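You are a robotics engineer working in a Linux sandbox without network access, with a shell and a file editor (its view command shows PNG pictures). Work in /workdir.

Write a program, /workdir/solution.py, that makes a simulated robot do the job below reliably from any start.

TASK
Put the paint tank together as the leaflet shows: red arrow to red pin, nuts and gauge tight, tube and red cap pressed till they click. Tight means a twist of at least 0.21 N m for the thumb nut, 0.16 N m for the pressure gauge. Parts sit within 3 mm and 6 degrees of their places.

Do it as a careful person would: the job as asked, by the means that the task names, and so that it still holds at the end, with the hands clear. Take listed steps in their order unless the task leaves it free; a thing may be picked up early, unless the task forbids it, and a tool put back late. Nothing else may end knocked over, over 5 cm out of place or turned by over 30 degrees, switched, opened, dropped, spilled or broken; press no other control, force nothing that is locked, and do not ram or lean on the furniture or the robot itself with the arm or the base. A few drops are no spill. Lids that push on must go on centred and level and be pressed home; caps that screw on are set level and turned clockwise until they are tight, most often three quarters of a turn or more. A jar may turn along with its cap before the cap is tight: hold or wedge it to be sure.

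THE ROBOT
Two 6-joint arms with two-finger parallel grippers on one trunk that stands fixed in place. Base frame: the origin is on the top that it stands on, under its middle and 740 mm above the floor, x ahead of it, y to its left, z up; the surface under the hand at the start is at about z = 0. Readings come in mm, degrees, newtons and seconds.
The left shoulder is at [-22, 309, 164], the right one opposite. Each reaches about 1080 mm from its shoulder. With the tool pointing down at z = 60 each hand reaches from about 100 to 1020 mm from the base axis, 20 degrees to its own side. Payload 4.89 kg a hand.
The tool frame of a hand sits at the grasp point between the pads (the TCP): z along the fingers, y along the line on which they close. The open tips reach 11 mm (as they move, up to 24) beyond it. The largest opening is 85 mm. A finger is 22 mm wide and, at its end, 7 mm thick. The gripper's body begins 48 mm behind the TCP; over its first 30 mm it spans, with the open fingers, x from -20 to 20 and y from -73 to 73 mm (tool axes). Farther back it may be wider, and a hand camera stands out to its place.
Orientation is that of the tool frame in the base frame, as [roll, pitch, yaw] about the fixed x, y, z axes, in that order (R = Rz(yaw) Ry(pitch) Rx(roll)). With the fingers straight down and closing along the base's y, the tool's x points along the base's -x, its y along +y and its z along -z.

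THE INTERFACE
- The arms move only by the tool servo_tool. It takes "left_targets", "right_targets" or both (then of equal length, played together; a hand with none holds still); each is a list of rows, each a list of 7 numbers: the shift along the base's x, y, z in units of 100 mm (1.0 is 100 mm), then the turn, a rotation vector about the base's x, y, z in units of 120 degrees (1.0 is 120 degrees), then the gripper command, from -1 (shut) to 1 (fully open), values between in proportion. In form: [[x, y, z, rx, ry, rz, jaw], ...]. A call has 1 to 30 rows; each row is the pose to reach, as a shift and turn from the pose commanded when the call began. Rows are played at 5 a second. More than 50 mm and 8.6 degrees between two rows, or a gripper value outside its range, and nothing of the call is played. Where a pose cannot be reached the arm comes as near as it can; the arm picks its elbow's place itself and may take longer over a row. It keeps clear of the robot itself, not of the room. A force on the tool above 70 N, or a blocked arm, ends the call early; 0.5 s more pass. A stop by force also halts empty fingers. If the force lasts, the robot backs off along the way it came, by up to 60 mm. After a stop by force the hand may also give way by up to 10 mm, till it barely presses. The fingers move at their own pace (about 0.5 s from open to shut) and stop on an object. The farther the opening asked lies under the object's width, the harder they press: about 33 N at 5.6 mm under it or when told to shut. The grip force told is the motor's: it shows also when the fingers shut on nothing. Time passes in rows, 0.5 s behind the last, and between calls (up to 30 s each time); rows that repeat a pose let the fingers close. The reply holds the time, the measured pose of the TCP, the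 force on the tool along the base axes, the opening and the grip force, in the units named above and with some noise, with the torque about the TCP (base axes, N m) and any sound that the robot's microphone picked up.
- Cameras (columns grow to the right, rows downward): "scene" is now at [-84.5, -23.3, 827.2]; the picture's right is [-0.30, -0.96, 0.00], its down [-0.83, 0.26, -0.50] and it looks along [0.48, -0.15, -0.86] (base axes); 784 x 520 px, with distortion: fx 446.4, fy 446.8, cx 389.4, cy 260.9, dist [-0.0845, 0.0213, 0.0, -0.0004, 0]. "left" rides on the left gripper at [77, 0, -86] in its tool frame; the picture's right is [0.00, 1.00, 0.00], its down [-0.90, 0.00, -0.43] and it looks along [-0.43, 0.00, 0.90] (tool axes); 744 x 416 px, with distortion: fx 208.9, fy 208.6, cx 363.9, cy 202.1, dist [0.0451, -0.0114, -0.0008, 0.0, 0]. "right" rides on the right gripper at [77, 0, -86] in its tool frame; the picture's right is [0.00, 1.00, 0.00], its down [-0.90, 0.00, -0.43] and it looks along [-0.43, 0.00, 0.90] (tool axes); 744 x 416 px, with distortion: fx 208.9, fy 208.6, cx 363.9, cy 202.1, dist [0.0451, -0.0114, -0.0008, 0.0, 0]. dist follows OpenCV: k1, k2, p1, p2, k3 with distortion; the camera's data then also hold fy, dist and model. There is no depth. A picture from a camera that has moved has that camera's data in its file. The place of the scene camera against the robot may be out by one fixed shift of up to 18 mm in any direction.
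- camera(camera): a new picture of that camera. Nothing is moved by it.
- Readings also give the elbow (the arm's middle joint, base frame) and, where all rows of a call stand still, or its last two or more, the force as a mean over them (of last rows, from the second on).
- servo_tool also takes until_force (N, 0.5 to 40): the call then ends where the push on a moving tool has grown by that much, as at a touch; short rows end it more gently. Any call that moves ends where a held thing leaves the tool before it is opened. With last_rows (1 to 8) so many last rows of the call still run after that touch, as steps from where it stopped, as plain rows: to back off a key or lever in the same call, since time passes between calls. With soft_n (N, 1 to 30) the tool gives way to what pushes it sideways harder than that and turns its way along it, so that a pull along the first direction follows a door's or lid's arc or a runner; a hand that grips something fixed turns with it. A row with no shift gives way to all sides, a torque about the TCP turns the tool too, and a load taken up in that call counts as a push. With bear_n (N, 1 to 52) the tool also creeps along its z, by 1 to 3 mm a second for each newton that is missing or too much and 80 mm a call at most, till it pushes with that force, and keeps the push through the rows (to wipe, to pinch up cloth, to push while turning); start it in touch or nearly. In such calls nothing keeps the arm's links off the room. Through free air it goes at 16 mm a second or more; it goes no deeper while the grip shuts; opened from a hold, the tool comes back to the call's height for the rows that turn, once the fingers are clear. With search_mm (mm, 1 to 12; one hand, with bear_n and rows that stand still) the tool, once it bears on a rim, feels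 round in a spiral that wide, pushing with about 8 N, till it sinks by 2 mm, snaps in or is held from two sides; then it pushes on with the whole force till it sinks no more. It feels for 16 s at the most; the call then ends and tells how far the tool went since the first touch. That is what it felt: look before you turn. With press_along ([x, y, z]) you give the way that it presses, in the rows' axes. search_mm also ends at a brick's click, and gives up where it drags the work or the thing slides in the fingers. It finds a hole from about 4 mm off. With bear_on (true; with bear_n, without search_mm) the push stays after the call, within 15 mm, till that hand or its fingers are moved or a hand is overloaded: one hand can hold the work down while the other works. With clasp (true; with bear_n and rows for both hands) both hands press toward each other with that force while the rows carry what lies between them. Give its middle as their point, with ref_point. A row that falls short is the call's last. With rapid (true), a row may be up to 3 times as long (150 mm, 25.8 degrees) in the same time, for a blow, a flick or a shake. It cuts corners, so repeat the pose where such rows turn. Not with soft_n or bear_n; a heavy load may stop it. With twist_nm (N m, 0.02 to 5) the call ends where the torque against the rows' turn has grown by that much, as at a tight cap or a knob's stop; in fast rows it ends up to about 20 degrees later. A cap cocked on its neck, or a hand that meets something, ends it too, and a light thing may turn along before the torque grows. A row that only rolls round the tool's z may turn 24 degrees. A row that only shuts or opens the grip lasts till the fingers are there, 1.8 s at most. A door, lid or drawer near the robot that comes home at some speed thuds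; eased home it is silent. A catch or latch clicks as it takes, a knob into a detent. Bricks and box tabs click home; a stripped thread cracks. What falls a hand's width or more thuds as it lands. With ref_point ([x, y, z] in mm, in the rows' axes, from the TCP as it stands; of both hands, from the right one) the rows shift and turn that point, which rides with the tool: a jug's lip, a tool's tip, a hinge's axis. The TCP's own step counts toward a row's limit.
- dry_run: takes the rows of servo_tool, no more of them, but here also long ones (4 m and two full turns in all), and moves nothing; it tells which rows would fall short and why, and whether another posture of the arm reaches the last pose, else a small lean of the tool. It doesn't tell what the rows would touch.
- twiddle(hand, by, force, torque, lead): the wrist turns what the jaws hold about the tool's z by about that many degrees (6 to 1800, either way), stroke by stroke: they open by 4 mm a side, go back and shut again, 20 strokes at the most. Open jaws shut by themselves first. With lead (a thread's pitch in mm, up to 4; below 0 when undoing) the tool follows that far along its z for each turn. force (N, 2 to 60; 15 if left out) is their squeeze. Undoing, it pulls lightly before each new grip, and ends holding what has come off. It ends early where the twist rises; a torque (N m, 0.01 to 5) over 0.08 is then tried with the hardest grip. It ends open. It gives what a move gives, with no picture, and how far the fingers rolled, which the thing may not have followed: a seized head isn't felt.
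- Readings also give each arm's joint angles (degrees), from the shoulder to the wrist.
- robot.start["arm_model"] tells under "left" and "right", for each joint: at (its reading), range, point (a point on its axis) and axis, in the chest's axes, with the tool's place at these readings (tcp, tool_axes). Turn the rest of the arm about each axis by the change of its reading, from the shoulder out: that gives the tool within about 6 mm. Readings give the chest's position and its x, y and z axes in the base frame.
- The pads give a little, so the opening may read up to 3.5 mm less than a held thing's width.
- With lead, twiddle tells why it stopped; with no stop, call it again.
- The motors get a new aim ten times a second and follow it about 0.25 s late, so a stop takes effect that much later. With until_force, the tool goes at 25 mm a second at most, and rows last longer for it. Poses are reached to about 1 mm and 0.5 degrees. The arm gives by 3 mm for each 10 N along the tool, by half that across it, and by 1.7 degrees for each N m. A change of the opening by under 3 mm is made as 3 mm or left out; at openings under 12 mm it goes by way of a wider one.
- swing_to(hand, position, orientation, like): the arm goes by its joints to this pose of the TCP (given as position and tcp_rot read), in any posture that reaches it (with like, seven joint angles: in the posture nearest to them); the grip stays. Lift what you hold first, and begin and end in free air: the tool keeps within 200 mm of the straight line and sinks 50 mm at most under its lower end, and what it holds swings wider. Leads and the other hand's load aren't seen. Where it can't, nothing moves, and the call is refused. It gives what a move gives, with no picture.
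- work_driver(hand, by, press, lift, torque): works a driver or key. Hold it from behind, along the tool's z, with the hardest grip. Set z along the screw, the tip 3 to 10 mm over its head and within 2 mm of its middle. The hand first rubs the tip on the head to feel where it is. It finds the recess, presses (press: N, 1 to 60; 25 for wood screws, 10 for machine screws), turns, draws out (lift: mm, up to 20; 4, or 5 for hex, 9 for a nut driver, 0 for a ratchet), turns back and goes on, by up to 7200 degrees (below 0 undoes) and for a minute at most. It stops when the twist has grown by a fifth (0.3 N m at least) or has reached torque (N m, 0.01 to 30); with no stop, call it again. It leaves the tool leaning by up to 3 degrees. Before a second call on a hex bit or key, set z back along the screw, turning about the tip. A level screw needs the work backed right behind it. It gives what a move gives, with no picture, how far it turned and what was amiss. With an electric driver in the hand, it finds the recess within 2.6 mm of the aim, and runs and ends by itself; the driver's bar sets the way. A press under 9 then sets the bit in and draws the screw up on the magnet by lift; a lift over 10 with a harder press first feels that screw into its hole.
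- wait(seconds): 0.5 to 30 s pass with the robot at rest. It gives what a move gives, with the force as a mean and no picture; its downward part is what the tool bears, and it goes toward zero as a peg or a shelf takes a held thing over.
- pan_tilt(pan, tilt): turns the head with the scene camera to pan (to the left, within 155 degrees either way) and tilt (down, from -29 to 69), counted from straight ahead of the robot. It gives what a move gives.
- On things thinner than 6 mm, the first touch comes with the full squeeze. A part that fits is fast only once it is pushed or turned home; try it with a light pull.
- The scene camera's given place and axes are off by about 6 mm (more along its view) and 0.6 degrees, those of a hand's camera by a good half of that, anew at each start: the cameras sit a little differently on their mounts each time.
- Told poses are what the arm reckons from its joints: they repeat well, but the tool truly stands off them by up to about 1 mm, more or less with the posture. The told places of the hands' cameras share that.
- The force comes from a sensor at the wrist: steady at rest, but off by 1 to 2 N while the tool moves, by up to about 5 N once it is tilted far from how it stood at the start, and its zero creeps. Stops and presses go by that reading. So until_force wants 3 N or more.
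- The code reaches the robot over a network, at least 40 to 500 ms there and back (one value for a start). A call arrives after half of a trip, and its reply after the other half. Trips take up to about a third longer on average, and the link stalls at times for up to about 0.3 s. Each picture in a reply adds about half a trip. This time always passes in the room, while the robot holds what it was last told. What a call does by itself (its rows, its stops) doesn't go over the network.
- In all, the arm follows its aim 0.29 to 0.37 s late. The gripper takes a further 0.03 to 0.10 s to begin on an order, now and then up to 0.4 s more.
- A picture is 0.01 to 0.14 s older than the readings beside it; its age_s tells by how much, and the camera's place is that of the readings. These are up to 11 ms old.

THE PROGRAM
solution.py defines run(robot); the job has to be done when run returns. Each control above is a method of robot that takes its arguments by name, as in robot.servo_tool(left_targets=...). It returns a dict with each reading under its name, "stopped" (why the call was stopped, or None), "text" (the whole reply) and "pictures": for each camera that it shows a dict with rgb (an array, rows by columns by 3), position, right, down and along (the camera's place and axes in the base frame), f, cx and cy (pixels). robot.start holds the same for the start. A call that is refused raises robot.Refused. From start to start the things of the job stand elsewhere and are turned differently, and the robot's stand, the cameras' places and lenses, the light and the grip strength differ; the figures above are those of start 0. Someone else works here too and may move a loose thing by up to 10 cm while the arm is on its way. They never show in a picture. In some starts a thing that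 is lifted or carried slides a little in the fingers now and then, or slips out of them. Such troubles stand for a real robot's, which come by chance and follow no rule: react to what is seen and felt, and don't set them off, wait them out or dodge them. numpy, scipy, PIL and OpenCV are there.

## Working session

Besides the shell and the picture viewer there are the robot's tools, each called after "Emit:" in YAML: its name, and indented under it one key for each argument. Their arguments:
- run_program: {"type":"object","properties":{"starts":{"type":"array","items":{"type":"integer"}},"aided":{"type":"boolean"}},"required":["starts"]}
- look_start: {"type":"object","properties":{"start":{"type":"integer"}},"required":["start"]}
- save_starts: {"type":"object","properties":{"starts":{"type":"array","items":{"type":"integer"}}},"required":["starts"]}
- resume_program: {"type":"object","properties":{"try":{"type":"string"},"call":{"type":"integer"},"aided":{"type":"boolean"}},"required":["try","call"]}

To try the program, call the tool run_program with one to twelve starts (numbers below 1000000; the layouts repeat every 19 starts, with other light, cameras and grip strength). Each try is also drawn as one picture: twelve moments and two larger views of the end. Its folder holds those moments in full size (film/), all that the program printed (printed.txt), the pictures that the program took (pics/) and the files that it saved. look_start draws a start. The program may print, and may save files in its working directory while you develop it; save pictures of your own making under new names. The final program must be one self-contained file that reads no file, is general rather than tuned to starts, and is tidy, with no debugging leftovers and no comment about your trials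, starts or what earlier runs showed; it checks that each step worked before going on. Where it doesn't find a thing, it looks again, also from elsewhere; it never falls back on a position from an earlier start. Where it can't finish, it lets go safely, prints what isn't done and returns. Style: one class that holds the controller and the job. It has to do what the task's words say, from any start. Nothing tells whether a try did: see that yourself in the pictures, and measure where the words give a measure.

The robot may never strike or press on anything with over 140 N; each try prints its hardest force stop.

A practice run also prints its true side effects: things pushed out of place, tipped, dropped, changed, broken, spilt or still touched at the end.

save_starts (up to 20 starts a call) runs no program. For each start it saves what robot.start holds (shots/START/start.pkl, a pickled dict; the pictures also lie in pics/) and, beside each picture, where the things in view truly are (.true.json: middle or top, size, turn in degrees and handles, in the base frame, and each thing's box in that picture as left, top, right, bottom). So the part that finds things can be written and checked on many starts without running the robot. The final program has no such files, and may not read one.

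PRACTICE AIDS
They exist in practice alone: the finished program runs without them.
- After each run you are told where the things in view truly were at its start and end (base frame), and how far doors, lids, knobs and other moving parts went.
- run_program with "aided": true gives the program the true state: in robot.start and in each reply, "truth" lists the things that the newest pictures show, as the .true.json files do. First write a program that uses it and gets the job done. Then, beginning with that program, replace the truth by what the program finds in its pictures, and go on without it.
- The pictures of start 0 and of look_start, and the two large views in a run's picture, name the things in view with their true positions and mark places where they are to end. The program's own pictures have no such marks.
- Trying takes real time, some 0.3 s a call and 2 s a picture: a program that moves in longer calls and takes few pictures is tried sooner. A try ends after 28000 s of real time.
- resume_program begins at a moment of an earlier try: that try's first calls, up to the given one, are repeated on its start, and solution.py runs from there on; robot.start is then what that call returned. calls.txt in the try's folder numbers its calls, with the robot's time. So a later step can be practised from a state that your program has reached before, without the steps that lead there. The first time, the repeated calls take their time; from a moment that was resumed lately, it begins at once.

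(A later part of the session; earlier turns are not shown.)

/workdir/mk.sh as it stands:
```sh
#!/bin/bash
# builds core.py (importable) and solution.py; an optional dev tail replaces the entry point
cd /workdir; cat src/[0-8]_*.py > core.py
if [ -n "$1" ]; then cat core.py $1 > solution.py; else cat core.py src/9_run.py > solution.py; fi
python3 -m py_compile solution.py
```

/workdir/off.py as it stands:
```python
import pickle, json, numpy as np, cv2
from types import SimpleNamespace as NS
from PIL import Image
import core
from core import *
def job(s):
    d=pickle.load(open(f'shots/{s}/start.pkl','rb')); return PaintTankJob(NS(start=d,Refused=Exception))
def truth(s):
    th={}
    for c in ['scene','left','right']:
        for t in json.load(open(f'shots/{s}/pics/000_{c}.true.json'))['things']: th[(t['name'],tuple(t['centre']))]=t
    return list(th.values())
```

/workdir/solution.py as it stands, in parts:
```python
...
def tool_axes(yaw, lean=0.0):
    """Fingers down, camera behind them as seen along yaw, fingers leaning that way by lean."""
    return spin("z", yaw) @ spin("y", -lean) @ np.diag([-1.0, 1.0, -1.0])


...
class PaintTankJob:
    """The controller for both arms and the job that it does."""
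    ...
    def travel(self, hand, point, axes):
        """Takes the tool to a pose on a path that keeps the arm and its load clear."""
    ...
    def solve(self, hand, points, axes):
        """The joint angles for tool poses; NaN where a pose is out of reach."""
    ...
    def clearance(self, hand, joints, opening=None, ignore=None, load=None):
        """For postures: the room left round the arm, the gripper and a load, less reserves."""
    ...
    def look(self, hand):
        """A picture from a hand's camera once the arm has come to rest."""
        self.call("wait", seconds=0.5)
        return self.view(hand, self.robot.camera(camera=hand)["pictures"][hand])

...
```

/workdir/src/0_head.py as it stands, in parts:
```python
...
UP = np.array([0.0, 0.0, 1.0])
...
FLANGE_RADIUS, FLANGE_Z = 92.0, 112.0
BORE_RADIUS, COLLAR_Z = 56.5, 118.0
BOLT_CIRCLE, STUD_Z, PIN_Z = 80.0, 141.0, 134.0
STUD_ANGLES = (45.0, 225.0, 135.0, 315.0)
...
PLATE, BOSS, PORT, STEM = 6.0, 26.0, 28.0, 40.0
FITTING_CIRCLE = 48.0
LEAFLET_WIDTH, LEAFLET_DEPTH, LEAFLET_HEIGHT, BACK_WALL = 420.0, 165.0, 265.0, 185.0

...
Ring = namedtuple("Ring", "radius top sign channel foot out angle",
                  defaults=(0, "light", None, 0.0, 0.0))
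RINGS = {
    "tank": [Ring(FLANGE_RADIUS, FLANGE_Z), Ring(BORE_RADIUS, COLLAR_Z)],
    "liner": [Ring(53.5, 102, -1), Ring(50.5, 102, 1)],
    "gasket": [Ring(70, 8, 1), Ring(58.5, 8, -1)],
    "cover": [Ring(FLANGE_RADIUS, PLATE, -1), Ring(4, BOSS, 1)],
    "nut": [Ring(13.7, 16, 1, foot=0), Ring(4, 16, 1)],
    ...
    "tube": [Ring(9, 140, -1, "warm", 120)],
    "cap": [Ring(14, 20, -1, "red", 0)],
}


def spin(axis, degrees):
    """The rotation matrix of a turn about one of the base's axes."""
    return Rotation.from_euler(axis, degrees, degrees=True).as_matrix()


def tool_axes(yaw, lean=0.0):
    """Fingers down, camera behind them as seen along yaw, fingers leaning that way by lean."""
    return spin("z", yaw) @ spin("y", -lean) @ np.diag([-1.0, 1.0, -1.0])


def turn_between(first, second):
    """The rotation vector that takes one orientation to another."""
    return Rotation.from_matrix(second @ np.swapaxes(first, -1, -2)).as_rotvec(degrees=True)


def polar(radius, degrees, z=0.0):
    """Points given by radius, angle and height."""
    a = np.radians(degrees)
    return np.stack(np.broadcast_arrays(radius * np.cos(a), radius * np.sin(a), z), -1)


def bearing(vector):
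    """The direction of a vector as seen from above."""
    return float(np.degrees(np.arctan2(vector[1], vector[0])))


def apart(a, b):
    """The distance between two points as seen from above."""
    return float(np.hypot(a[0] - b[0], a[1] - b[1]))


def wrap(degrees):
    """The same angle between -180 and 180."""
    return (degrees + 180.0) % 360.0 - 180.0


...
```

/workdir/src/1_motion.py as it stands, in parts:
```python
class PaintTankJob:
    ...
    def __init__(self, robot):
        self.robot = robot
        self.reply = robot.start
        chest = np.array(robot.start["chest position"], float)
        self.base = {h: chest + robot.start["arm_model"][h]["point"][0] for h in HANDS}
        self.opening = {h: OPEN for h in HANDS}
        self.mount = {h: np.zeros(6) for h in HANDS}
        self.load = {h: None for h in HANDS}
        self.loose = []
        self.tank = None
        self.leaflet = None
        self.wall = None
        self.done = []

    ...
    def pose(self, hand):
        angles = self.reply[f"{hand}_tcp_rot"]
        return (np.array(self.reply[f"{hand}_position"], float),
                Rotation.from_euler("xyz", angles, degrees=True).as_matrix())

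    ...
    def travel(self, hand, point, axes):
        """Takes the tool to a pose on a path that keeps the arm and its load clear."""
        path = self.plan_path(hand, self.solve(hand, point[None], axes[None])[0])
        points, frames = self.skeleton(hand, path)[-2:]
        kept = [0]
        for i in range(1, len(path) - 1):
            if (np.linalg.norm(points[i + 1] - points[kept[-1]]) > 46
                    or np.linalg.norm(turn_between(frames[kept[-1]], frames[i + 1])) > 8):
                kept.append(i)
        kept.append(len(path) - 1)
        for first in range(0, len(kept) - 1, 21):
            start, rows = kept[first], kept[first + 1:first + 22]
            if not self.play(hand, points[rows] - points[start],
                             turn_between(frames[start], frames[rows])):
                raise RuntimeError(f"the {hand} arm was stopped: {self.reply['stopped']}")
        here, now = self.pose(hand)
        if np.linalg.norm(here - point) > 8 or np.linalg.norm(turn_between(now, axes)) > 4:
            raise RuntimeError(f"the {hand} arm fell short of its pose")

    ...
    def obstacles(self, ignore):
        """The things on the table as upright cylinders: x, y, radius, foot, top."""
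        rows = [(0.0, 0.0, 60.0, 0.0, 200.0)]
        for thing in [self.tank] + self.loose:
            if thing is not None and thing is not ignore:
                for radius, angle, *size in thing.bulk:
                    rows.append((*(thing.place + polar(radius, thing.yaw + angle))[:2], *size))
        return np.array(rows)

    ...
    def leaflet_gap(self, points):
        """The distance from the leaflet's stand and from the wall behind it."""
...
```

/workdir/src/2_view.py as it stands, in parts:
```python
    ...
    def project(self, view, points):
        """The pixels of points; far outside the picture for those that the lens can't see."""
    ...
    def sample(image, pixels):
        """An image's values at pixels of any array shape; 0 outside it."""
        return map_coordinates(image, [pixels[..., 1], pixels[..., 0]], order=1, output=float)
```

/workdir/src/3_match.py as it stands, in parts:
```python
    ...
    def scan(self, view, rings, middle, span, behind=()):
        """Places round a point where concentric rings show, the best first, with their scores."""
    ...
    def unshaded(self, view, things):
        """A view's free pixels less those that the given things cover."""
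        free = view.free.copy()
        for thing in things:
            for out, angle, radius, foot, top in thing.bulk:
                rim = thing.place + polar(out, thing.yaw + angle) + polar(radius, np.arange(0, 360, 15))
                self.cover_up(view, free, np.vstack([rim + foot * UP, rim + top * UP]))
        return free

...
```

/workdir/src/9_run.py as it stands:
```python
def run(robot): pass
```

View /workdir/pics/a.png

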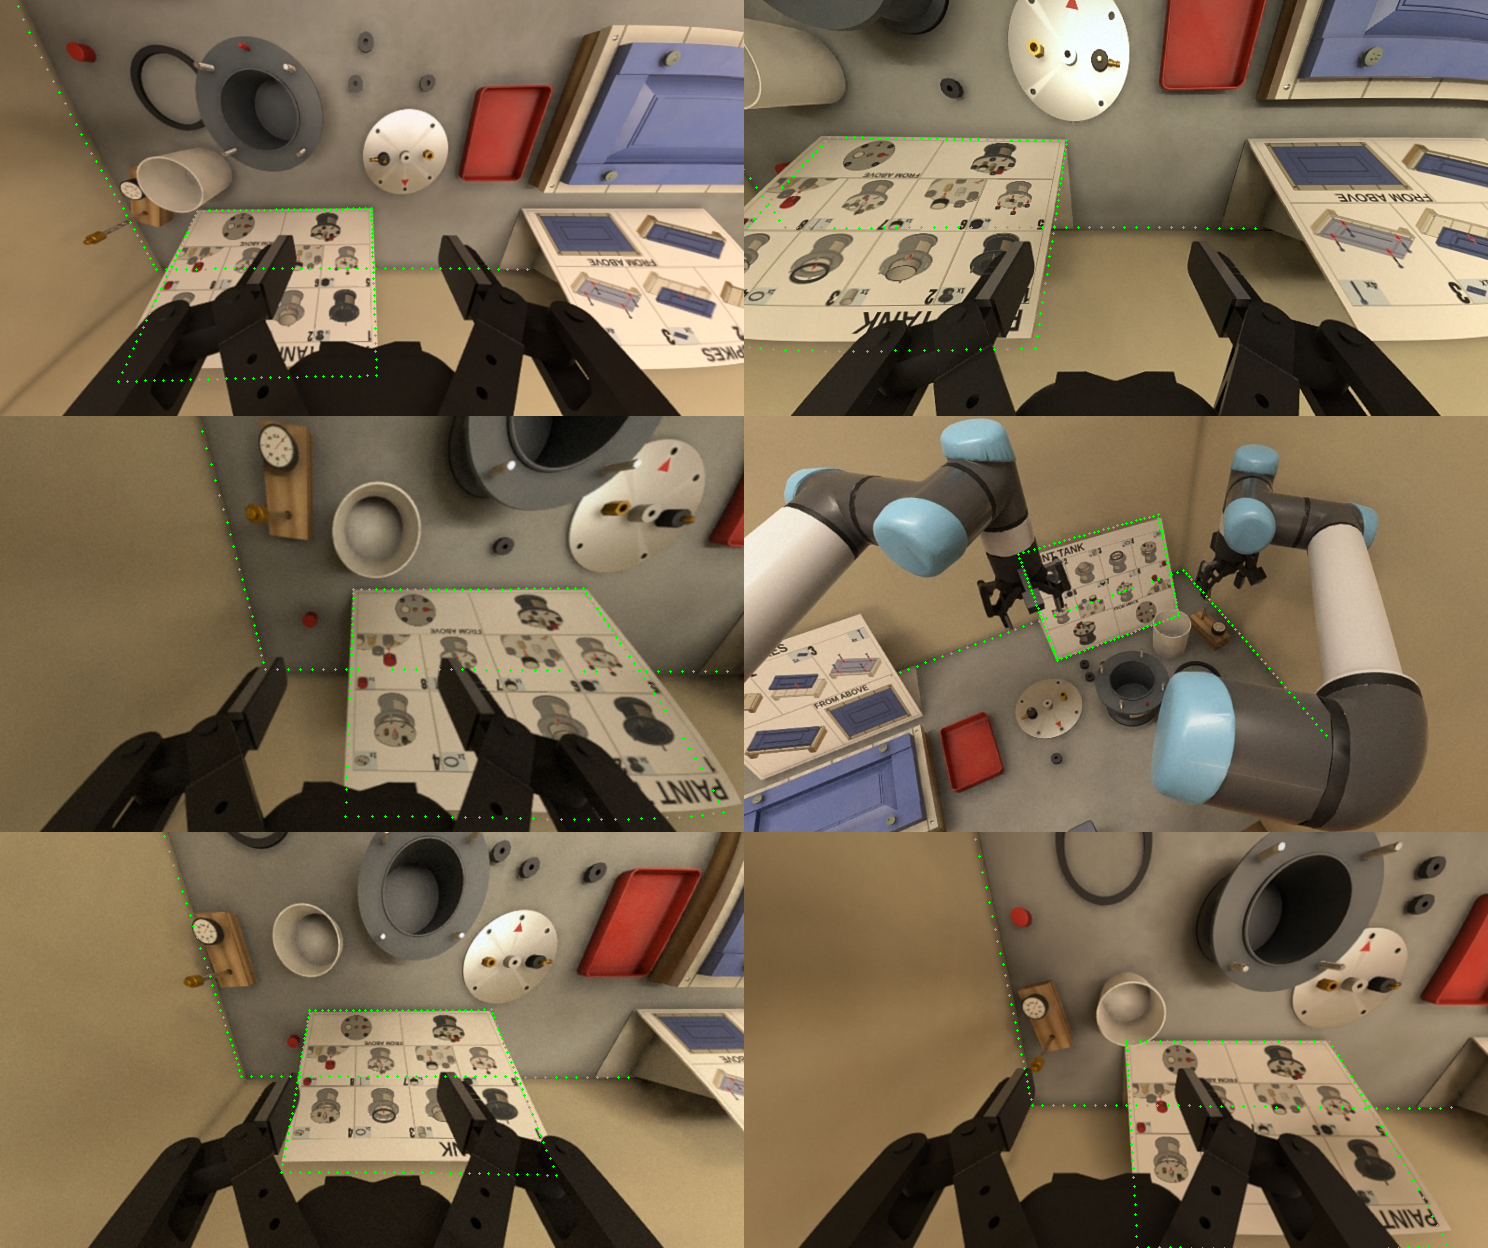

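```bash
cd /workdir; python3 - <<'EOF'
h=open('src/0_head.py').read()
h=h.replace("420.0, 165.0, 265.0, 185.0","420.0, 184.0, 265.0, 185.0")
h=h.replace('''"cover": [Ring(FLANGE_RADIUS, PLATE, -1), Ring(4, BOSS, 1)],''','''"cover": [Ring(FLANGE_RADIUS, PLATE, -1)],''')
h=h.replace('''    "cap": [Ring(14, 20, -1, "red", 0)],
}
''','''    "cap": [Ring(14, 20, -1, "red", 0)],
}
# What else shows of the things that are not round, at angles from the pin or the arrow.
DETAILS = {
    "tank": [Ring(3, PIN_Z, -1, "red", FLANGE_Z, BOLT_CIRCLE)],
    "cover": [Ring(4, BOSS, 1), Ring(5, PORT, 1, out=FITTING_CIRCLE, angle=90),
              Ring(4.2, PLATE, 1, out=BOLT_CIRCLE),
              *[Ring(4.8, PLATE, 1, out=BOLT_CIRCLE, angle=a) for a in STUD_ANGLES]],
}
# The score that a sighting needs, and the height at which a thing's foot waits.
LEAST_SCORE = {"tank": 0.62, "liner": 0.34, "gasket": 0.7, "cover": 0.72, "nut": 0.8,
               "gauge": 0.5, "tube": 0.8, "cap": 0.8}
REST = {"gauge": 30.0, "tube": 4.0}
# The room that things take, as upright cylinders: way out, angle, radius, foot, top.
BULK = {
    "tank": [(0, 0, 76, 0, 104), (0, 0, FLANGE_RADIUS, 104, FLANGE_Z), (0, 0, 60, 104, COLLAR_Z),
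             (BOLT_CIRCLE, 0, 4, FLANGE_Z, PIN_Z),
             *[(BOLT_CIRCLE, a, 4, FLANGE_Z, STUD_Z) for a in STUD_ANGLES]],
    "liner": [(0, 0, 54, 0, 102)],
    "gasket": [(0, 0, 70, 0, 8)],
    "cover": [(0, 0, FLANGE_RADIUS, 0, PLATE), (0, 0, 12, 0, BOSS), (FITTING_CIRCLE, 90, 9, 0, PORT),
              (FITTING_CIRCLE, -90, 14, 0, 30), (FITTING_CIRCLE, -90, 5, 0, STEM),
              (69, -90, 8, 0, 24)],
    "nut": [(0, 0, 14, 0, 16)],
    "gauge": [(0, 0, 21, 18, 37), (0, 0, 8, 0, 18)],
    "tube": [(0, 0, 4, 0, 120), (0, 0, 9, 120, 146)],
    "cap": [(0, 0, 14, 0, 20)],
    "block": [(out, 0, 36, 0, 40) for out in (-40, -13, 13, 40)],
}
''')
h+='''

def thing(kind, place, yaw=0.0):
    """A thing that stands with the middle of its foot at a place."""
    return SimpleNamespace(kind=kind, place=np.array(place, float), yaw=yaw,
                           bulk=list(BULK.get(kind, ())))


def stance(pose):
    """The axes of a thing whose pose is x, y, z, yaw and a tilt about x and y."""
    return Rotation.from_rotvec([*pose[4:6], 0], degrees=True).as_matrix() @ spin("z", pose[3])


class Setback(Exception):
    """A step did not work out; it may at another attempt."""


'''
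h=h.replace("11.0]))\n\n\n\ndef thing","11.0]))\n\n\ndef thing")
open('src/0_head.py','w').write(h)

m=open('src/1_motion.py').read()
m=m.replace('''        for thing in [self.tank] + self.loose:
            if thing is not None and thing is not ignore:
                for radius, angle, *size in thing.bulk:
                    rows.append((*(thing.place + polar(radius, thing.yaw + angle))[:2], *size))
''','''        for item in self.things:
            for out, angle, radius, foot, top in item.bulk if item is not ignore else ():
                x, y, z = item.place + polar(out, item.yaw + angle)
                rows.append((x, y, radius, z + foot, z + top))
''').replace("self.loose = []","self.things = []").replace("RuntimeError","Setback")
open('src/1_motion.py','w').write(m)

s=open('src/3_match.py').read()
s=s.replace('''        for thing in things:
            for out, angle, radius, foot, top in thing.bulk:
                rim = thing.place + polar(out, thing.yaw + angle) + polar(radius, np.arange(0, 360, 15))
''','''        for item in things:
            for out, angle, radius, foot, top in item.bulk:
                rim = item.place + polar(out, item.yaw + angle) + polar(radius, np.arange(0, 360, 15))
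''')
s+='''    def contrast(self, view, channel, points, gaps):
        """How clearly a channel is higher a gap before points than a gap beyond them."""
        before, beyond = self.project(view, points - gaps), self.project(view, points + gaps)
        image = getattr(view, channel)
        seen = self.sample(view.free, before) * self.sample(view.free, beyond) > 0.99
        return seen * np.tanh((self.sample(image, before) - self.sample(image, beyond)) / 0.15)

    @staticmethod
    def outline(ring, eye):
        """Points of a ring as seen from a place, with their tangents and outward normals."""
        centre = polar(ring.out, ring.angle)
        angles = np.linspace(0, 360, int(np.clip(1.2 * ring.radius + 12, 16, 90)), endpoint=False)
        heights, tangents = np.full(len(angles), float(ring.top)), polar(1, angles + 90)
        if ring.foot is not None and apart(eye, centre) > ring.radius:
            toward = bearing(eye - centre)
            half = np.degrees(np.arccos(ring.radius / apart(eye, centre)))
            heights[np.abs(wrap(angles - toward)) < half] = ring.foot
            slant = apart(eye, centre) / np.linalg.norm(eye - centre)
            flank = np.linspace(ring.foot, ring.top, int((ring.top - ring.foot) * slant / 2) + 2)[1:-1]
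            angles = np.r_[angles, np.repeat([toward - half, toward + half], len(flank))]
            heights = np.r_[heights, flank, flank]
            tangents = np.vstack([tangents, np.tile(UP, (2 * len(flank), 1))])
        return centre + polar(ring.radius, angles, heights), tangents, polar(1, angles)

    def edges(self, view, free, ring, pose, reach):
        """The edges that a picture shows near a ring's outline, to a fraction of a pixel."""
        axes = stance(pose)
        local, tangents, normals = self.outline(ring, (view.origin - pose[:3]) @ axes)
        pixels, ahead, outside = (self.project(view, pose[:3] + (local + 0.2 * d) @ axes.T)
                                  for d in (0, tangents, normals))
        across = (ahead - pixels)[:, ::-1] * (1, -1)
        across *= np.sign((across * (outside - pixels)).sum(1))[:, None]
        across /= np.linalg.norm(across, axis=1)[:, None] + 1e-9
        steps = np.arange(-reach - 1, reach + 1.01, 0.25)
        lines = pixels[:, None] + steps[:, None] * across[:, None]
        seen = self.sample(free, lines[:, ::4]).min(1) > 0.99
        profile = cv2.remap(getattr(view, ring.channel), lines.astype(np.float32), None,
                            cv2.INTER_CUBIC)
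        if ring.channel == "light":
            profile = np.exp(profile) / np.exp(profile).mean(1, keepdims=True)
        rise, steps = profile[:, 4:] - profile[:, :-4], steps[2:-2]
        strength = rise * ring.sign if ring.sign else np.abs(rise)
        middle = strength[:, 1:-1]
        crest = (middle >= strength[:, :-2]) & (middle > strength[:, 2:]) & (middle > 0)
        best = 1 + np.argmax(crest * middle / (1 + (steps[1:-1] / reach) ** 2), 1)
        rows = np.arange(len(best))
        a, b, c = (strength[rows, best + i] for i in (-1, 0, 1))
        found = seen & crest[rows, best - 1] & (b > (0.025 if ring.channel == "light" else 0.06))
        offset = steps[best] + 0.125 * (a - c) / np.minimum(a - 2 * b + c, -1e-9)
        return SimpleNamespace(
            view=view, local=local[found], across=across[found], count=len(seen), seen=seen.sum(),
            pixels=(pixels + offset[:, None] * across)[found],
            glow=(np.sign(rise[rows, best]) * (ring.channel == "light"))[found])

    def fit(self, views, rings, pose, slack, behind=(), reaches=(4, 2.5, 1.5), mount=None):
        """Fits a thing's pose, and a camera's mount if one is named, to the edges in views.

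        The slack tells how far each value of the pose may be off. Gives the pose and the
        share of the outline in sight that bears it out.
        """
        first = np.r_[pose, self.mount[mount] * 0 if mount else np.zeros(6), 0.0]
        slack = np.r_[slack, np.repeat([3.0, 0.4] if mount else [0, 0], 3), 0.2]
        loose, state = slack > 0, first.copy()
        masks = [self.unshaded(view, behind) for view in views]

        def misses(values):
            state[loose] = values
            if mount:
                self.mount[mount] = state[6:12].copy()
            axes = stance(state)
            return np.concatenate([
                ((self.project(e.view, state[:3] + e.local @ axes.T) - e.pixels) * e.across).sum(1)
                - state[12] * e.glow for e in found] + [(state - first)[loose] / slack[loose] * 0.3])

        for reach in reaches:
            found = [self.edges(view, free, ring, state[:6], reach)
                     for view, free in zip(views, masks) for ring in rings]
            result = least_squares(misses, state[loose], loss="cauchy", f_scale=reach / 5,
                                   x_scale=slack[loose], diff_step=1e-6, max_nfev=25)
            near = (np.abs(misses(result.x)[:-loose.sum()]) < 0.8).sum()
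        return state[:6], near / max(sum(e.seen for e in found), 0.35 * sum(e.count for e in found))

'''
open('src/3_match.py','w').write(s)
open('src/4_survey.py','w').write('''    # ------------------------------------------------------------------ finding the things

    def find_wall(self, views):
        """The y of the side wall, where the grey top meets the warmer wall on the tank's right."""
        x, y = np.meshgrid(np.arange(150, 700, 12.0), self.tank.place[1] - np.arange(150, 700, 3.0))
        points = np.dstack([x, y, 0 * x])
        score = sum(self.contrast(view, "warm", points, np.array([0, 7.0, 0])).mean(1)
                    for view in views)
        return y[np.argmax(score), 0] if score.max() > 0.35 else None

    def find_leaflet(self, views):
        """The leaflet on its sloping stand behind the tank, by the edges of the white sheet."""
        half, share = LEAFLET_WIDTH / 2, np.linspace(0.03, 0.9, 10)[:, None]
        flank = share * (LEAFLET_DEPTH, 0, LEAFLET_HEIGHT)
        points = np.vstack([np.linspace((0, -half + 8, 3), (0, half - 8, 3), 24),
                            flank + (0, half, 3), flank + (0, -half, 3)])
        gaps = np.repeat([(-1.0, 0, 0), (0, 1, 0), (0, -1, 0)], (24, 10, 10), 0)
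        best = np.array([self.tank.place[0] + 230, self.tank.place[1], 0.0])
        for spans, steps in (((130, 200, 6), (8, 10, 3)), ((10, 12, 3), (2, 2, 1))):
            poses = best + np.stack(np.meshgrid(*(np.arange(-a, a + 1, b) for a, b
                                                  in zip(spans, steps))), -1).reshape(-1, 3)
            axes = np.swapaxes(spin("z", poses[:, 2:]), 1, 2)
            moved = (poses * (1, 1, 0))[:, None] + points @ axes
            score = sum(self.contrast(view, "light", moved, gaps @ axes * max(steps[0], 4)).mean(1)
                        for view in views)
            best = poses[np.argmax(score)]
        return thing("leaflet", best * (1, 1, 0), best[2]) if score.max() > 0.5 else None

    def search(self, kind, views, middle, span, known=()):
        """The places where views agree that a thing of a kind stands, the surest first."""
        behind = [item for item in self.things if item.kind != kind and item not in known]
        middle = np.array([*middle[:2], REST.get(kind, 0.0)])
        sightings = [(place, score) for view in views
                     for place, score in self.scan(view, RINGS[kind], middle, span, behind)
                     if score > LEAST_SCORE[kind] and self.on_table(place)]
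        places = []
        while sightings:
            votes = [sum(s for q, s in sightings if apart(p, q) < 10) for p, _ in sightings]
            best = sightings[np.argmax(votes)][0]
            places.append(np.mean([q for q, _ in sightings if apart(best, q) < 10], 0))
            sightings = [(q, s) for q, s in sightings if apart(best, q) > 22]
        return places

    def on_table(self, place):
        """Whether a place lies on the free part of the top."""
        return (min(apart(place, base) for base in (*self.base.values(), (0, 0))) > 80
                and (self.wall is None or place[1] > self.wall)
                and (self.leaflet is None or self.leaflet_gap(place * (1, 1, 0)) > 0))

    def find_mark(self, views, place, out, z):
        """The angle round a place at which a red mark shows, or None."""
        angles = np.arange(0, 360, 1.0)
        redness = np.zeros(len(angles))
        for view in views:
            pixels = self.project(view, place + polar(out, angles[:, None], z))
            red = (self.sample(view.red, pixels) - self.sample(view.warm, pixels)).mean(1)
            red = np.convolve(np.r_[red[-1], red, red[0]], np.ones(3) / 3, "valid")
            redness += np.maximum(red - np.median(red), 0) * self.sample(view.free, pixels).min(1)
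        return angles[np.argmax(redness)] if redness.max() > 0.25 else None

''')
EOF
./mk.sh; cat > t_room.py <<'EOF'
from off import *
import time
for s in range(19):
    t0=time.time()
    J=job(s); T=truth(s); g=lambda n:[t for t in T if t['name']==n][0]
    V=[J.view(c,J.reply['pictures'][c]) for c in ('left','right','scene')]
    P=J.search('tank',V,(400,-100),550)
    J.tank=thing('tank',P[0]); w=J.find_wall(V); L=J.find_leaflet(V)
    tk=g('paint tank')['centre']; lf=g('leaflet')
    a=J.find_mark(V,J.tank.place,80,np.linspace(114,130,5))
    print(s,len(P),(P[0][:2]-tk[:2]).round(),'wall',w and round(w-tk[1]+415),'leaf',L and ((L.place+polar(96.5,L.yaw))[:2]-lf['centre'][:2]).round(),L and L.yaw-lf['yaw']-90,'pin',a,round(time.time()-t0,1))
EOF
python3 t_room.py
```

```text
0 1 [-8.  0.] wall 10 leaf [-5. -1.] 0.0 pin 180.0 0.7
1 1 [6. 0.] wall 7 leaf [-1. -0.] -4.0 pin 179.0 0.6
2 1 [ 2. -2.] wall 5 leaf [ 1. -7.] 0.0 pin 180.0 0.6
3 1 [-4.  1.] wall 8 leaf [-2.  0.] 0.0 pin 179.0 0.6
4 2 [-4. -5.] wall 29 leaf [-2.  7.] 0.0 pin 163.0 0.6
5 1 [-18.   3.] wall 4 leaf [-2. -5.] -1.0 pin None 0.6
6 1 [-2.  3.] wall 7 leaf [ 0. -5.] 0.0 pin 179.0 0.6
7 1 [ 2. -2.] wall 5 leaf [ 5. -1.] 0.0 pin 179.0 0.6
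8 1 [-1. -2.] wall 8 leaf [ 1. -8.] 0.0 pin 176.0 0.6
9 1 [-2.  4.] wall 5 leaf [-2.  4.] 0.0 pin 180.0 0.6
10 2 [ -2. -11.] wall 8 leaf [-2.  1.] 1.0 pin 174.0 0.6
11 1 [1. 6.] wall 4 leaf [ 4. 16.] 0.0 pin None 0.6
12 1 [-4.  5.] wall 9 leaf [-1. -1.] 1.0 pin 181.0 0.6
13 1 [ 1. -4.] wall -3 leaf [ 0. -6.] 1.0 pin 179.0 0.6
14 1 [-8.  3.] wall 4 leaf [-1. 16.] 0.0 pin None 0.6
15 1 [-1.  4.] wall -1 leaf [-3. -6.] -1.0 pin 183.0 0.6
16 1 [ 2. -3.] wall 7 leaf [-3.  0.] -1.0 pin 178.0 0.6
17 1 [ 2. -5.] wall 5 leaf [0. 1.] 0.0 pin 170.0 0.6
18 1 [-1.  4.] wall 11 leaf [0. 3.] 0.0 pin 181.0 0.6
```

```bash
cd /workdir; cat >> src/4_survey.py <<'EOF'
    def look_from(self, hand, point, yaw):
        """A picture from the clear pose that is nearest to the one wished for."""
        steps = (0, -40, 40, -90, 90)
        options = np.array([(x, y, z, turn) for x in steps for y in steps for z in (0, 60)
                            for turn in (0, -15, 15, -30, 30)])
        points = point + options[:, :3]
        axes = np.array([tool_axes(yaw + turn) for turn in options[:, 3]])
        room = self.clearance(hand, self.solve(hand, points, axes), load=self.load[hand])
        best = np.argmax(np.minimum(room, 20) - 0.1 * np.linalg.norm(options, axis=1))
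        if room[best] < 5:
            raise Setback(f"the {hand} arm has no room for a look")
        self.travel(hand, points[best], axes[best])
        return self.look(hand)

    def park(self, hand):
        """Takes a hand up and out of the other's way."""
        inward = 0 if hand == "left" else 130
        self.travel(hand, self.base[hand] * (1, 1, 0) + (330, inward, 450), tool_axes(0))

EOF
./mk.sh
cat > devlog.py <<'EOF'
import pickle, os, time, traceback
def instrument(job, robot):
    """saves every view with its readings, for offline work"""
    os.makedirs('views',exist_ok=True); n=[0]; old=job.view
    def view(camera,picture):
        v=old(camera,picture)
        r={k:x for k,x in job.reply.items() if k not in('pictures','arm_model')}
        import copy,cv2
        p={k:x for k,x in picture.items() if k!='rgb'}; p['png']=cv2.imencode('.png',picture['rgb'])[1]
        who=[f.name for f in traceback.extract_stack() if f.filename.endswith('solution.py')]
        pickle.dump(dict(camera=camera,picture=p,reply=r,mount=copy.deepcopy(job.mount),who=who,things=[dict(vars(t)) for t in job.things],wall=job.wall,leaflet=job.leaflet and dict(vars(job.leaflet)),truth=last.get('truth')),open('views/%03d.pkl'%n[0],'wb')); v.n=n[0]; n[0]+=1
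        return v
    last={}; cam=robot.camera
    def camera(**k):
        r=cam(**k); last['truth']=r.get('truth'); return r
    class Wrap:
        def __getattr__(s,a): return camera if a=='camera' else getattr(robot,a)
    job.robot=Wrap(); job.view=view
    pickle.dump({k:x for k,x in robot.start.items() if k!='pictures'},open('views/start.pkl','wb'))
EOF
cat > tail_survey.py <<'EOF'

def run(robot):
    import sys; sys.path.insert(0,'/workdir'); import devlog, time
    J=PaintTankJob(robot); devlog.instrument(J,robot)
    V=[J.view(c,robot.start['pictures'][c]) for c in ('left','right','scene')]
    J.tank=thing('tank',J.search('tank',V,(400,-100),550)[0],180); J.things.append(J.tank)
    J.wall=J.find_wall(V); J.leaflet=J.find_leaflet(V)
    J.park('left'); print('parked',J.reply['time_s'])
    T=J.tank.place; w=J.wall-T[1]
    for dx,dy,z,yaw in ((45,0,260,0),(100,150,340,0),(0,25,400,90),(-60,230,340,180),(-45,0,260,180),(0,w+220,340,180),(0,-25,400,-90),(130,w+220,340,0)):
        t0=time.time()
        try: J.look_from('right',T+(dx,dy,z),yaw)
        except Setback as e: print('setback',e)
        print((dx,dy,z,yaw),J.reply['time_s'],J.reply['right_position'],J.reply['right_tcp_rot'],round(time.time()-t0,1))
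EOF
./mk.sh tail_survey.py
```

```text
(no output)
```

Emit:
run_program:
  starts: [1,2,6,13]
  aided: true

```text
start 1: the program ran to its end; ended at 43 s after 27 calls; force stops 0; side effects: none; picture: runs/015_start1/film.png
truly, at the start (base frame, mm): tank liner middle [458.0, -338.0, 51.0], turned -90.0 degrees; rubber gasket middle [313.0, -331.0, 4.0], turned -92.0 degrees; tank cover middle [373.0, 95.0, 20.0], turned -89.0 degrees; thumb nut middle [460.0, -67.0, 8.0], turned 84.0 degrees; thumb nut middle [199.0, -110.0, 8.0], turned 168.0 degrees; thumb nut middle [156.0, 178.0, 8.0], turned -59.0 degrees; thumb nut middle [474.0, -175.0, 8.0], turned 81.0 degrees; pressure gauge middle [433.0, -488.0, 49.0], turned -103.0 degrees; pickup tube middle [501.0, -503.0, 77.0], turned -103.0 degrees; regulator cap middle [121.0, -272.0, 10.0], turned 147.0 degrees; leaflet middle [637.0, -216.0, 133.0], turned -88.0 degrees; paint tank middle [328.0, -145.0, 71.0], turned -90.0 degrees; fitting block middle [467.0, -495.0, 20.0], turned -103.0 degrees
truly, at the end (base frame, mm): tank liner middle [458.0, -338.0, 51.0], turned -90.0 degrees; rubber gasket middle [313.0, -331.0, 4.0], turned -92.0 degrees; tank cover middle [373.0, 95.0, 20.0], turned -89.0 degrees; thumb nut middle [460.0, -67.0, 8.0], turned 84.0 degrees; thumb nut middle [199.0, -110.0, 8.0], turned 168.0 degrees; thumb nut middle [156.0, 178.0, 8.0], turned -59.0 degrees; thumb nut middle [474.0, -175.0, 8.0], turned 81.0 degrees; pressure gauge middle [433.0, -488.0, 49.0], turned -103.0 degrees; pickup tube middle [501.0, -503.0, 77.0], turned -103.0 degrees; leaflet middle [637.0, -216.0, 133.0], turned -88.0 degrees; fitting block middle [467.0, -495.0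, 20.0], turned -103.0 degrees; paint tank middle [328.0, -145.0, 71.0], turned -90.0 degrees; mangled spike middle [438.0, 460.0, 46.0], turned -90.0 degrees; mangled spike middle [258.0, 460.0, 46.0], turned -90.0 degrees; short shutter middle [348.0, 600.0, 67.0], turned -90.0 degrees
parked 4.3
(45, 0, 260, 0) 7.5 [378.6, -145.3, 260.2] [180.0, 0.0, -180.0] 2.8
(100, 150, 340, 0) 10.2 [434.4, 5.2, 340.1] [180.0, 0.0, -180.0] 2.2
(0, 25, 400, 90) 14.6 [333.5, -120.4, 399.5] [-179.9, 0.0, -90.1] 3.2
(-60, 230, 340, 180) 19.0 [273.7, 85.2, 339.9] [179.8, -0.1, 0.1] 3.2
(-45, 0, 260, 180) 22.2 [329.3, -144.7, 259.8] [-180.0, 0.1, 0.1] 2.3
(0, np.float64(-188.0), 340, 180) 34.7 [333.6, -332.8, 339.9] [-180.0, 0.0, 14.9] 7.7
(0, -25, 400, -90) 38.7 [334.9, -170.1, 399.6] [180.0, 0.1, 90.2] 3.1
(130, np.float64(-188.0), 340, 0) 43.1 [463.3, -333.1, 341.2] [-180.0, -0.4, 179.7] 3.1

start 2: the program ran to its end; ended at 46 s after 27 calls; force stops 0; side effects: none; picture: runs/015_start2/film.png
truly, at the start (base frame, mm): tank liner middle [455.0, -434.0, 51.0], turned -105.0 degrees; rubber gasket middle [303.0, -440.0, 4.0], turned -90.0 degrees; tank cover middle [415.0, -34.0, 20.0], turned -84.0 degrees; thumb nut middle [468.0, -225.0, 8.0], turned 163.0 degrees; thumb nut middle [499.0, -174.0, 8.0], turned -35.0 degrees; thumb nut middle [265.0, -3.0, 8.0], turned -1.0 degrees; thumb nut middle [451.0, -171.0, 8.0], turned 81.0 degrees; pressure gauge middle [407.0, -571.0, 49.0], turned -84.0 degrees; pickup tube middle [476.0, -563.0, 77.0], turned -84.0 degrees; regulator cap middle [152.0, -312.0, 10.0], turned -110.0 degrees; fitting block middle [442.0, -567.0, 20.0], turned -84.0 degrees; paint tank middle [328.0, -245.0, 71.0],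 turned -90.0 degrees; leaflet middle [649.0, -316.0, 133.0], turned -91.0 degrees
truly, at the end (base frame, mm): tank liner middle [455.0, -434.0, 51.0], turned -105.0 degrees; rubber gasket middle [303.0, -440.0, 4.0], turned -90.0 degrees; tank cover middle [415.0, -34.0, 20.0], turned -84.0 degrees; thumb nut middle [468.0, -225.0, 8.0], turned 163.0 degrees; thumb nut middle [499.0, -174.0, 8.0], turned -35.0 degrees; thumb nut middle [265.0, -3.0, 8.0], turned -1.0 degrees; thumb nut middle [451.0, -171.0, 8.0], turned 81.0 degrees; pressure gauge middle [407.0, -571.0, 49.0], turned -84.0 degrees; pickup tube middle [476.0, -563.0, 77.0], turned -84.0 degrees; regulator cap middle [152.0, -312.0, 10.0], turned -110.0 degrees; leaflet middle [649.0, -316.0, 133.0], turned -91.0 degrees; fitting block middle [442.0, -567.0, 20.0], turned -84.0 degrees; paint tank middle [328.0, -245.0, 71.0], turned -90.0 degrees; short shutter middle [348.0, 500.0, 67.0], turned -90.0 degrees; mangled spike middle [438.0, 360.0, 46.0], turned -90.0 degrees; mangled spike middle [258.0, 360.0, 46.0], turned -90.0 degrees
parked 4.3
(45, 0, 260, 0) 7.5 [374.9, -247.4, 259.5] [-179.8, 0.0, -179.9] 2.6
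(100, 150, 340, 0) 10.7 [429.2, -97.0, 339.5] [179.7, -0.1, -180.0] 2.4
(0, 25, 400, 90) 15.5 [330.3, -222.5, 400.8] [-180.0, 0.1, -90.3] 3.3
(-60, 230, 340, 180) 20.2 [269.9, -17.6, 339.4] [179.9, 0.1, -0.2] 3.3
(-45, 0, 260, 180) 23.6 [285.7, -247.2, 260.2] [-180.0, -0.4, -14.7] 2.4
(0, np.float64(-188.0), 340, 180) 36.4 [329.7, -435.8, 339.4] [179.9, 0.2, -0.1] 7.5
(0, -25, 400, -90) 41.0 [330.3, -272.1, 399.6] [-179.9, 0.1, 89.6] 3.4
(130, np.float64(-188.0), 340, 0) 45.7 [459.9, -435.4, 339.8] [-179.8, -0.1, -179.6] 3.2

start 6: the program ran to its end; ended at 47 s after 27 calls; force stops 0; side effects: none; picture: runs/015_start6/film.png
truly, at the start (base frame, mm): tank liner middle [394.0, -621.0, 51.0], turned -100.0 degrees; rubber gasket middle [182.0, -705.0, 4.0], turned -26.0 degrees; tank cover middle [436.0, -225.0, 20.0], turned -91.0 degrees; thumb nut middle [283.0, -240.0, 8.0], turned 172.0 degrees; thumb nut middle [292.0, -124.0, 8.0], turned 173.0 degrees; thumb nut middle [176.0, -347.0, 8.0], turned 70.0 degrees; thumb nut middle [260.0, -296.0, 8.0], turned 92.0 degrees; pressure gauge middle [380.0, -799.0, 49.0], turned -86.0 degrees; pickup tube middle [450.0, -794.0, 77.0], turned -86.0 degrees; regulator cap middle [621.0, -704.0, 10.0], turned 64.0 degrees; red scrap tray middle [378.0, -15.0, 14.0], turned -90.0 degrees; leaflet middle [642.0, -445.0, 133.0], turned -90.0 degrees; mangled spike middle [438.0, 160.0, 46.0], turned -90.0 degrees; paint tank middle [328.0, -445.0, 71.0], turned -90.0 degrees; mangled spike middle [258.0, 160.0, 46.0], turned -90.0 degrees; short shutter middle [348.0, 300.0, 67.0], turned -90.0 degrees
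truly, at the end (base frame, mm): tank liner middle [394.0, -621.0, 51.0], turned -100.0 degrees; rubber gasket middle [182.0, -705.0, 4.0], turned -26.0 degrees; tank cover middle [436.0, -225.0, 20.0], turned -91.0 degrees; thumb nut middle [283.0, -240.0, 8.0], turned 172.0 degrees; thumb nut middle [292.0, -124.0, 8.0], turned 173.0 degrees; thumb nut middle [176.0, -347.0, 8.0], turned 70.0 degrees; thumb nut middle [260.0, -296.0, 8.0], turned 92.0 degrees; pressure gauge middle [380.0, -799.0, 49.0], turned -86.0 degrees; pickup tube middle [450.0, -794.0, 77.0], turned -86.0 degrees; regulator cap middle [621.0, -704.0, 10.0], turned 64.0 degrees; fitting block middle [415.0, -797.0, 20.0], turned -86.0 degrees; leaflet middle [642.0, -445.0, 133.0], turned -90.0 degrees; paint tank middle [328.0, -445.0, 71.0], turned -90.0 degrees; short shutter middle [348.0, 300.0, 67.0], turned -90.0 degrees
parked 4.1
(45, 0, 260, 0) 6.9 [370.9, -442.0, 260.0] [-180.0, 0.1, -179.9] 2.8
(100, 150, 340, 0) 10.3 [426.2, -291.8, 339.3] [-180.0, 0.1, -179.9] 2.5
(0, 25, 400, 90) 15.1 [325.9, -417.2, 400.6] [179.9, 0.0, -90.0] 3.3
(-60, 230, 340, 180) 19.8 [265.7, -211.6, 340.3] [-180.0, 0.2, -0.4] 3.4
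(-45, 0, 260, 180) 33.0 [280.6, -402.0, 260.0] [-179.9, -0.3, 0.4] 7.9
(0, np.float64(-191.0), 340, 180) 36.7 [325.9, -632.8, 339.6] [179.9, 0.1, -0.1] 3.0
(0, -25, 400, -90) 41.5 [326.1, -467.5, 400.3] [-179.9, -0.1, 90.0] 3.4
(130, np.float64(-191.0), 340, 0) 46.3 [455.9, -632.9, 339.7] [179.9, 0.0, 179.9] 3.7

start 13: the program ran to its end; ended at 43 s after 27 calls; force stops 0; side effects: none; picture: runs/015_start13/film.png
truly, at the start (base frame, mm): tank liner middle [447.0, -539.0, 51.0], turned -89.0 degrees; rubber gasket middle [287.0, -530.0, 4.0], turned -95.0 degrees; tank cover middle [425.0, -128.0, 20.0], turned -91.0 degrees; thumb nut middle [201.0, -188.0, 8.0], turned -179.0 degrees; thumb nut middle [77.0, -106.0, 8.0], turned 167.0 degrees; thumb nut middle [192.0, -411.0, 8.0], turned -142.0 degrees; thumb nut middle [257.0, -106.0, 8.0], turned -26.0 degrees; pressure gauge middle [338.0, -686.0, 49.0], turned -71.0 degrees; pickup tube middle [404.0, -664.0, 77.0], turned -71.0 degrees; paint tank middle [328.0, -345.0, 71.0], turned -90.0 degrees; red scrap tray middle [378.0, 85.0, 14.0], turned -90.0 degrees; leaflet middle [645.0, -388.0, 133.0], turned -89.0 degrees; fitting block middle [371.0, -675.0, 20.0], turned -71.0 degrees; mangled spike middle [438.0, 260.0, 46.0], turned -90.0 degrees; mangled spike middle [258.0, 260.0, 46.0], turned -90.0 degrees
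truly, at the end (base frame, mm): tank liner middle [447.0, -539.0, 51.0], turned -89.0 degrees; rubber gasket middle [287.0, -530.0, 4.0], turned -95.0 degrees; tank cover middle [425.0, -128.0, 20.0], turned -91.0 degrees; thumb nut middle [201.0, -188.0, 8.0], turned -179.0 degrees; thumb nut middle [77.0, -106.0, 8.0], turned 167.0 degrees; thumb nut middle [192.0, -411.0, 8.0], turned -142.0 degrees; thumb nut middle [257.0, -106.0, 8.0], turned -26.0 degrees; pressure gauge middle [338.0, -686.0, 49.0], turned -71.0 degrees; pickup tube middle [404.0, -664.0, 77.0], turned -71.0 degrees; regulator cap middle [111.0, -614.0, 10.0], turned -97.0 degrees; leaflet middle [645.0, -388.0, 133.0], turned -89.0 degrees; fitting block middle [371.0, -675.0, 20.0], turned -71.0 degrees; paint tank middle [328.0, -345.0, 71.0], turned -90.0 degrees; short shutter middle [348.0, 400.0, 67.0], turned -90.0 degrees; mangled spike middle [438.0, 260.0, 46.0], turned -90.0 degrees; leaflet middle [642.0, 400.0, 133.0], turned -90.0 degrees
parked 4.0
(45, 0, 260, 0) 6.6 [374.2, -349.2, 260.1] [-179.9, 0.1, -179.9] 2.3
(100, 150, 340, 0) 9.6 [428.1, -198.7, 340.3] [-180.0, 0.1, -179.9] 2.2
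(0, 25, 400, 90) 14.0 [330.1, -324.0, 400.3] [-180.0, 0.0, -90.1] 3.3
(-60, 230, 340, 180) 18.3 [268.2, -119.4, 340.5] [179.9, -0.3, -0.4] 3.1
(-45, 0, 260, 180) 30.9 [284.7, -347.9, 260.6] [-179.8, 0.1, 0.4] 8.2
(0, np.float64(-194.0), 340, 180) 33.9 [329.0, -504.1, 339.7] [179.8, 0.0, -0.5] 2.5
(0, -25, 400, -90) 38.2 [329.4, -374.1, 400.3] [179.9, 0.0, 90.1] 3.4
(130, np.float64(-194.0), 340, 0) 42.6 [458.9, -543.0, 340.7] [180.0, -0.3, 179.7] 3.3
```

```bash
ls -la /workdir/runs/01[5-9]*/ | head -40
```

```text
/workdir/runs/015_start1/:
total 1188
drwxr-xr-x  5 agent agent    4096 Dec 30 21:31 .
drwxr-xr-x 19 agent agent    4096 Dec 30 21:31 ..
-rw-r--r--  1 agent agent     473 Jan  1  1970 calls.txt
drwxr-xr-x  2 agent agent    4096 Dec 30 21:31 film
-rw-r--r--  1 agent agent 1143470 Jan  1  1970 film.png
drwxr-xr-x  2 agent agent    4096 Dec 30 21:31 pics
-rw-r--r--  1 agent agent     602 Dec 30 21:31 printed.txt
-rw-r--r--  1 agent agent   37659 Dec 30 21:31 solution.py
drwxr-xr-x  2 agent agent    4096 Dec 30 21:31 views

/workdir/runs/015_start13/:
total 1320
drwxr-xr-x  5 agent agent    4096 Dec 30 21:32 .
drwxr-xr-x 19 agent agent    4096 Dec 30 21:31 ..
-rw-r--r--  1 agent agent     471 Jan  1  1970 calls.txt
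drwxr-xr-x  2 agent agent    4096 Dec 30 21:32 film
-rw-r--r--  1 agent agent 1279154 Jan  1  1970 film.png
drwxr-xr-x  2 agent agent    4096 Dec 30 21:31 pics
-rw-r--r--  1 agent agent     607 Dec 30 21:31 printed.txt
-rw-r--r--  1 agent agent   37659 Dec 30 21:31 solution.py
drwxr-xr-x  2 agent agent    4096 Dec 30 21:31 views

/workdir/runs/015_start2/:
total 1172
drwxr-xr-x  5 agent agent    4096 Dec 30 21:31 .
drwxr-xr-x 19 agent agent    4096 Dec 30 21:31 ..
-rw-r--r--  1 agent agent     473 Jan  1  1970 calls.txt
drwxr-xr-x  2 agent agent    4096 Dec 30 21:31 film
-rw-r--r--  1 agent agent 1126468 Jan  1  1970 film.png
drwxr-xr-x  2 agent agent    4096 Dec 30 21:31 pics
-rw-r--r--  1 agent agent     611 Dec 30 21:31 printed.txt
-rw-r--r--  1 agent agent   37659 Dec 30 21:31 solution.py
drwxr-xr-x  2 agent agent    4096 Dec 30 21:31 views

/workdir/runs/015_start6/:
total 1184
drwxr-xr-x  5 agent agent    4096 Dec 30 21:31 .
drwxr-xr-x 19 agent agent    4096 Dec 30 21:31 ..
```

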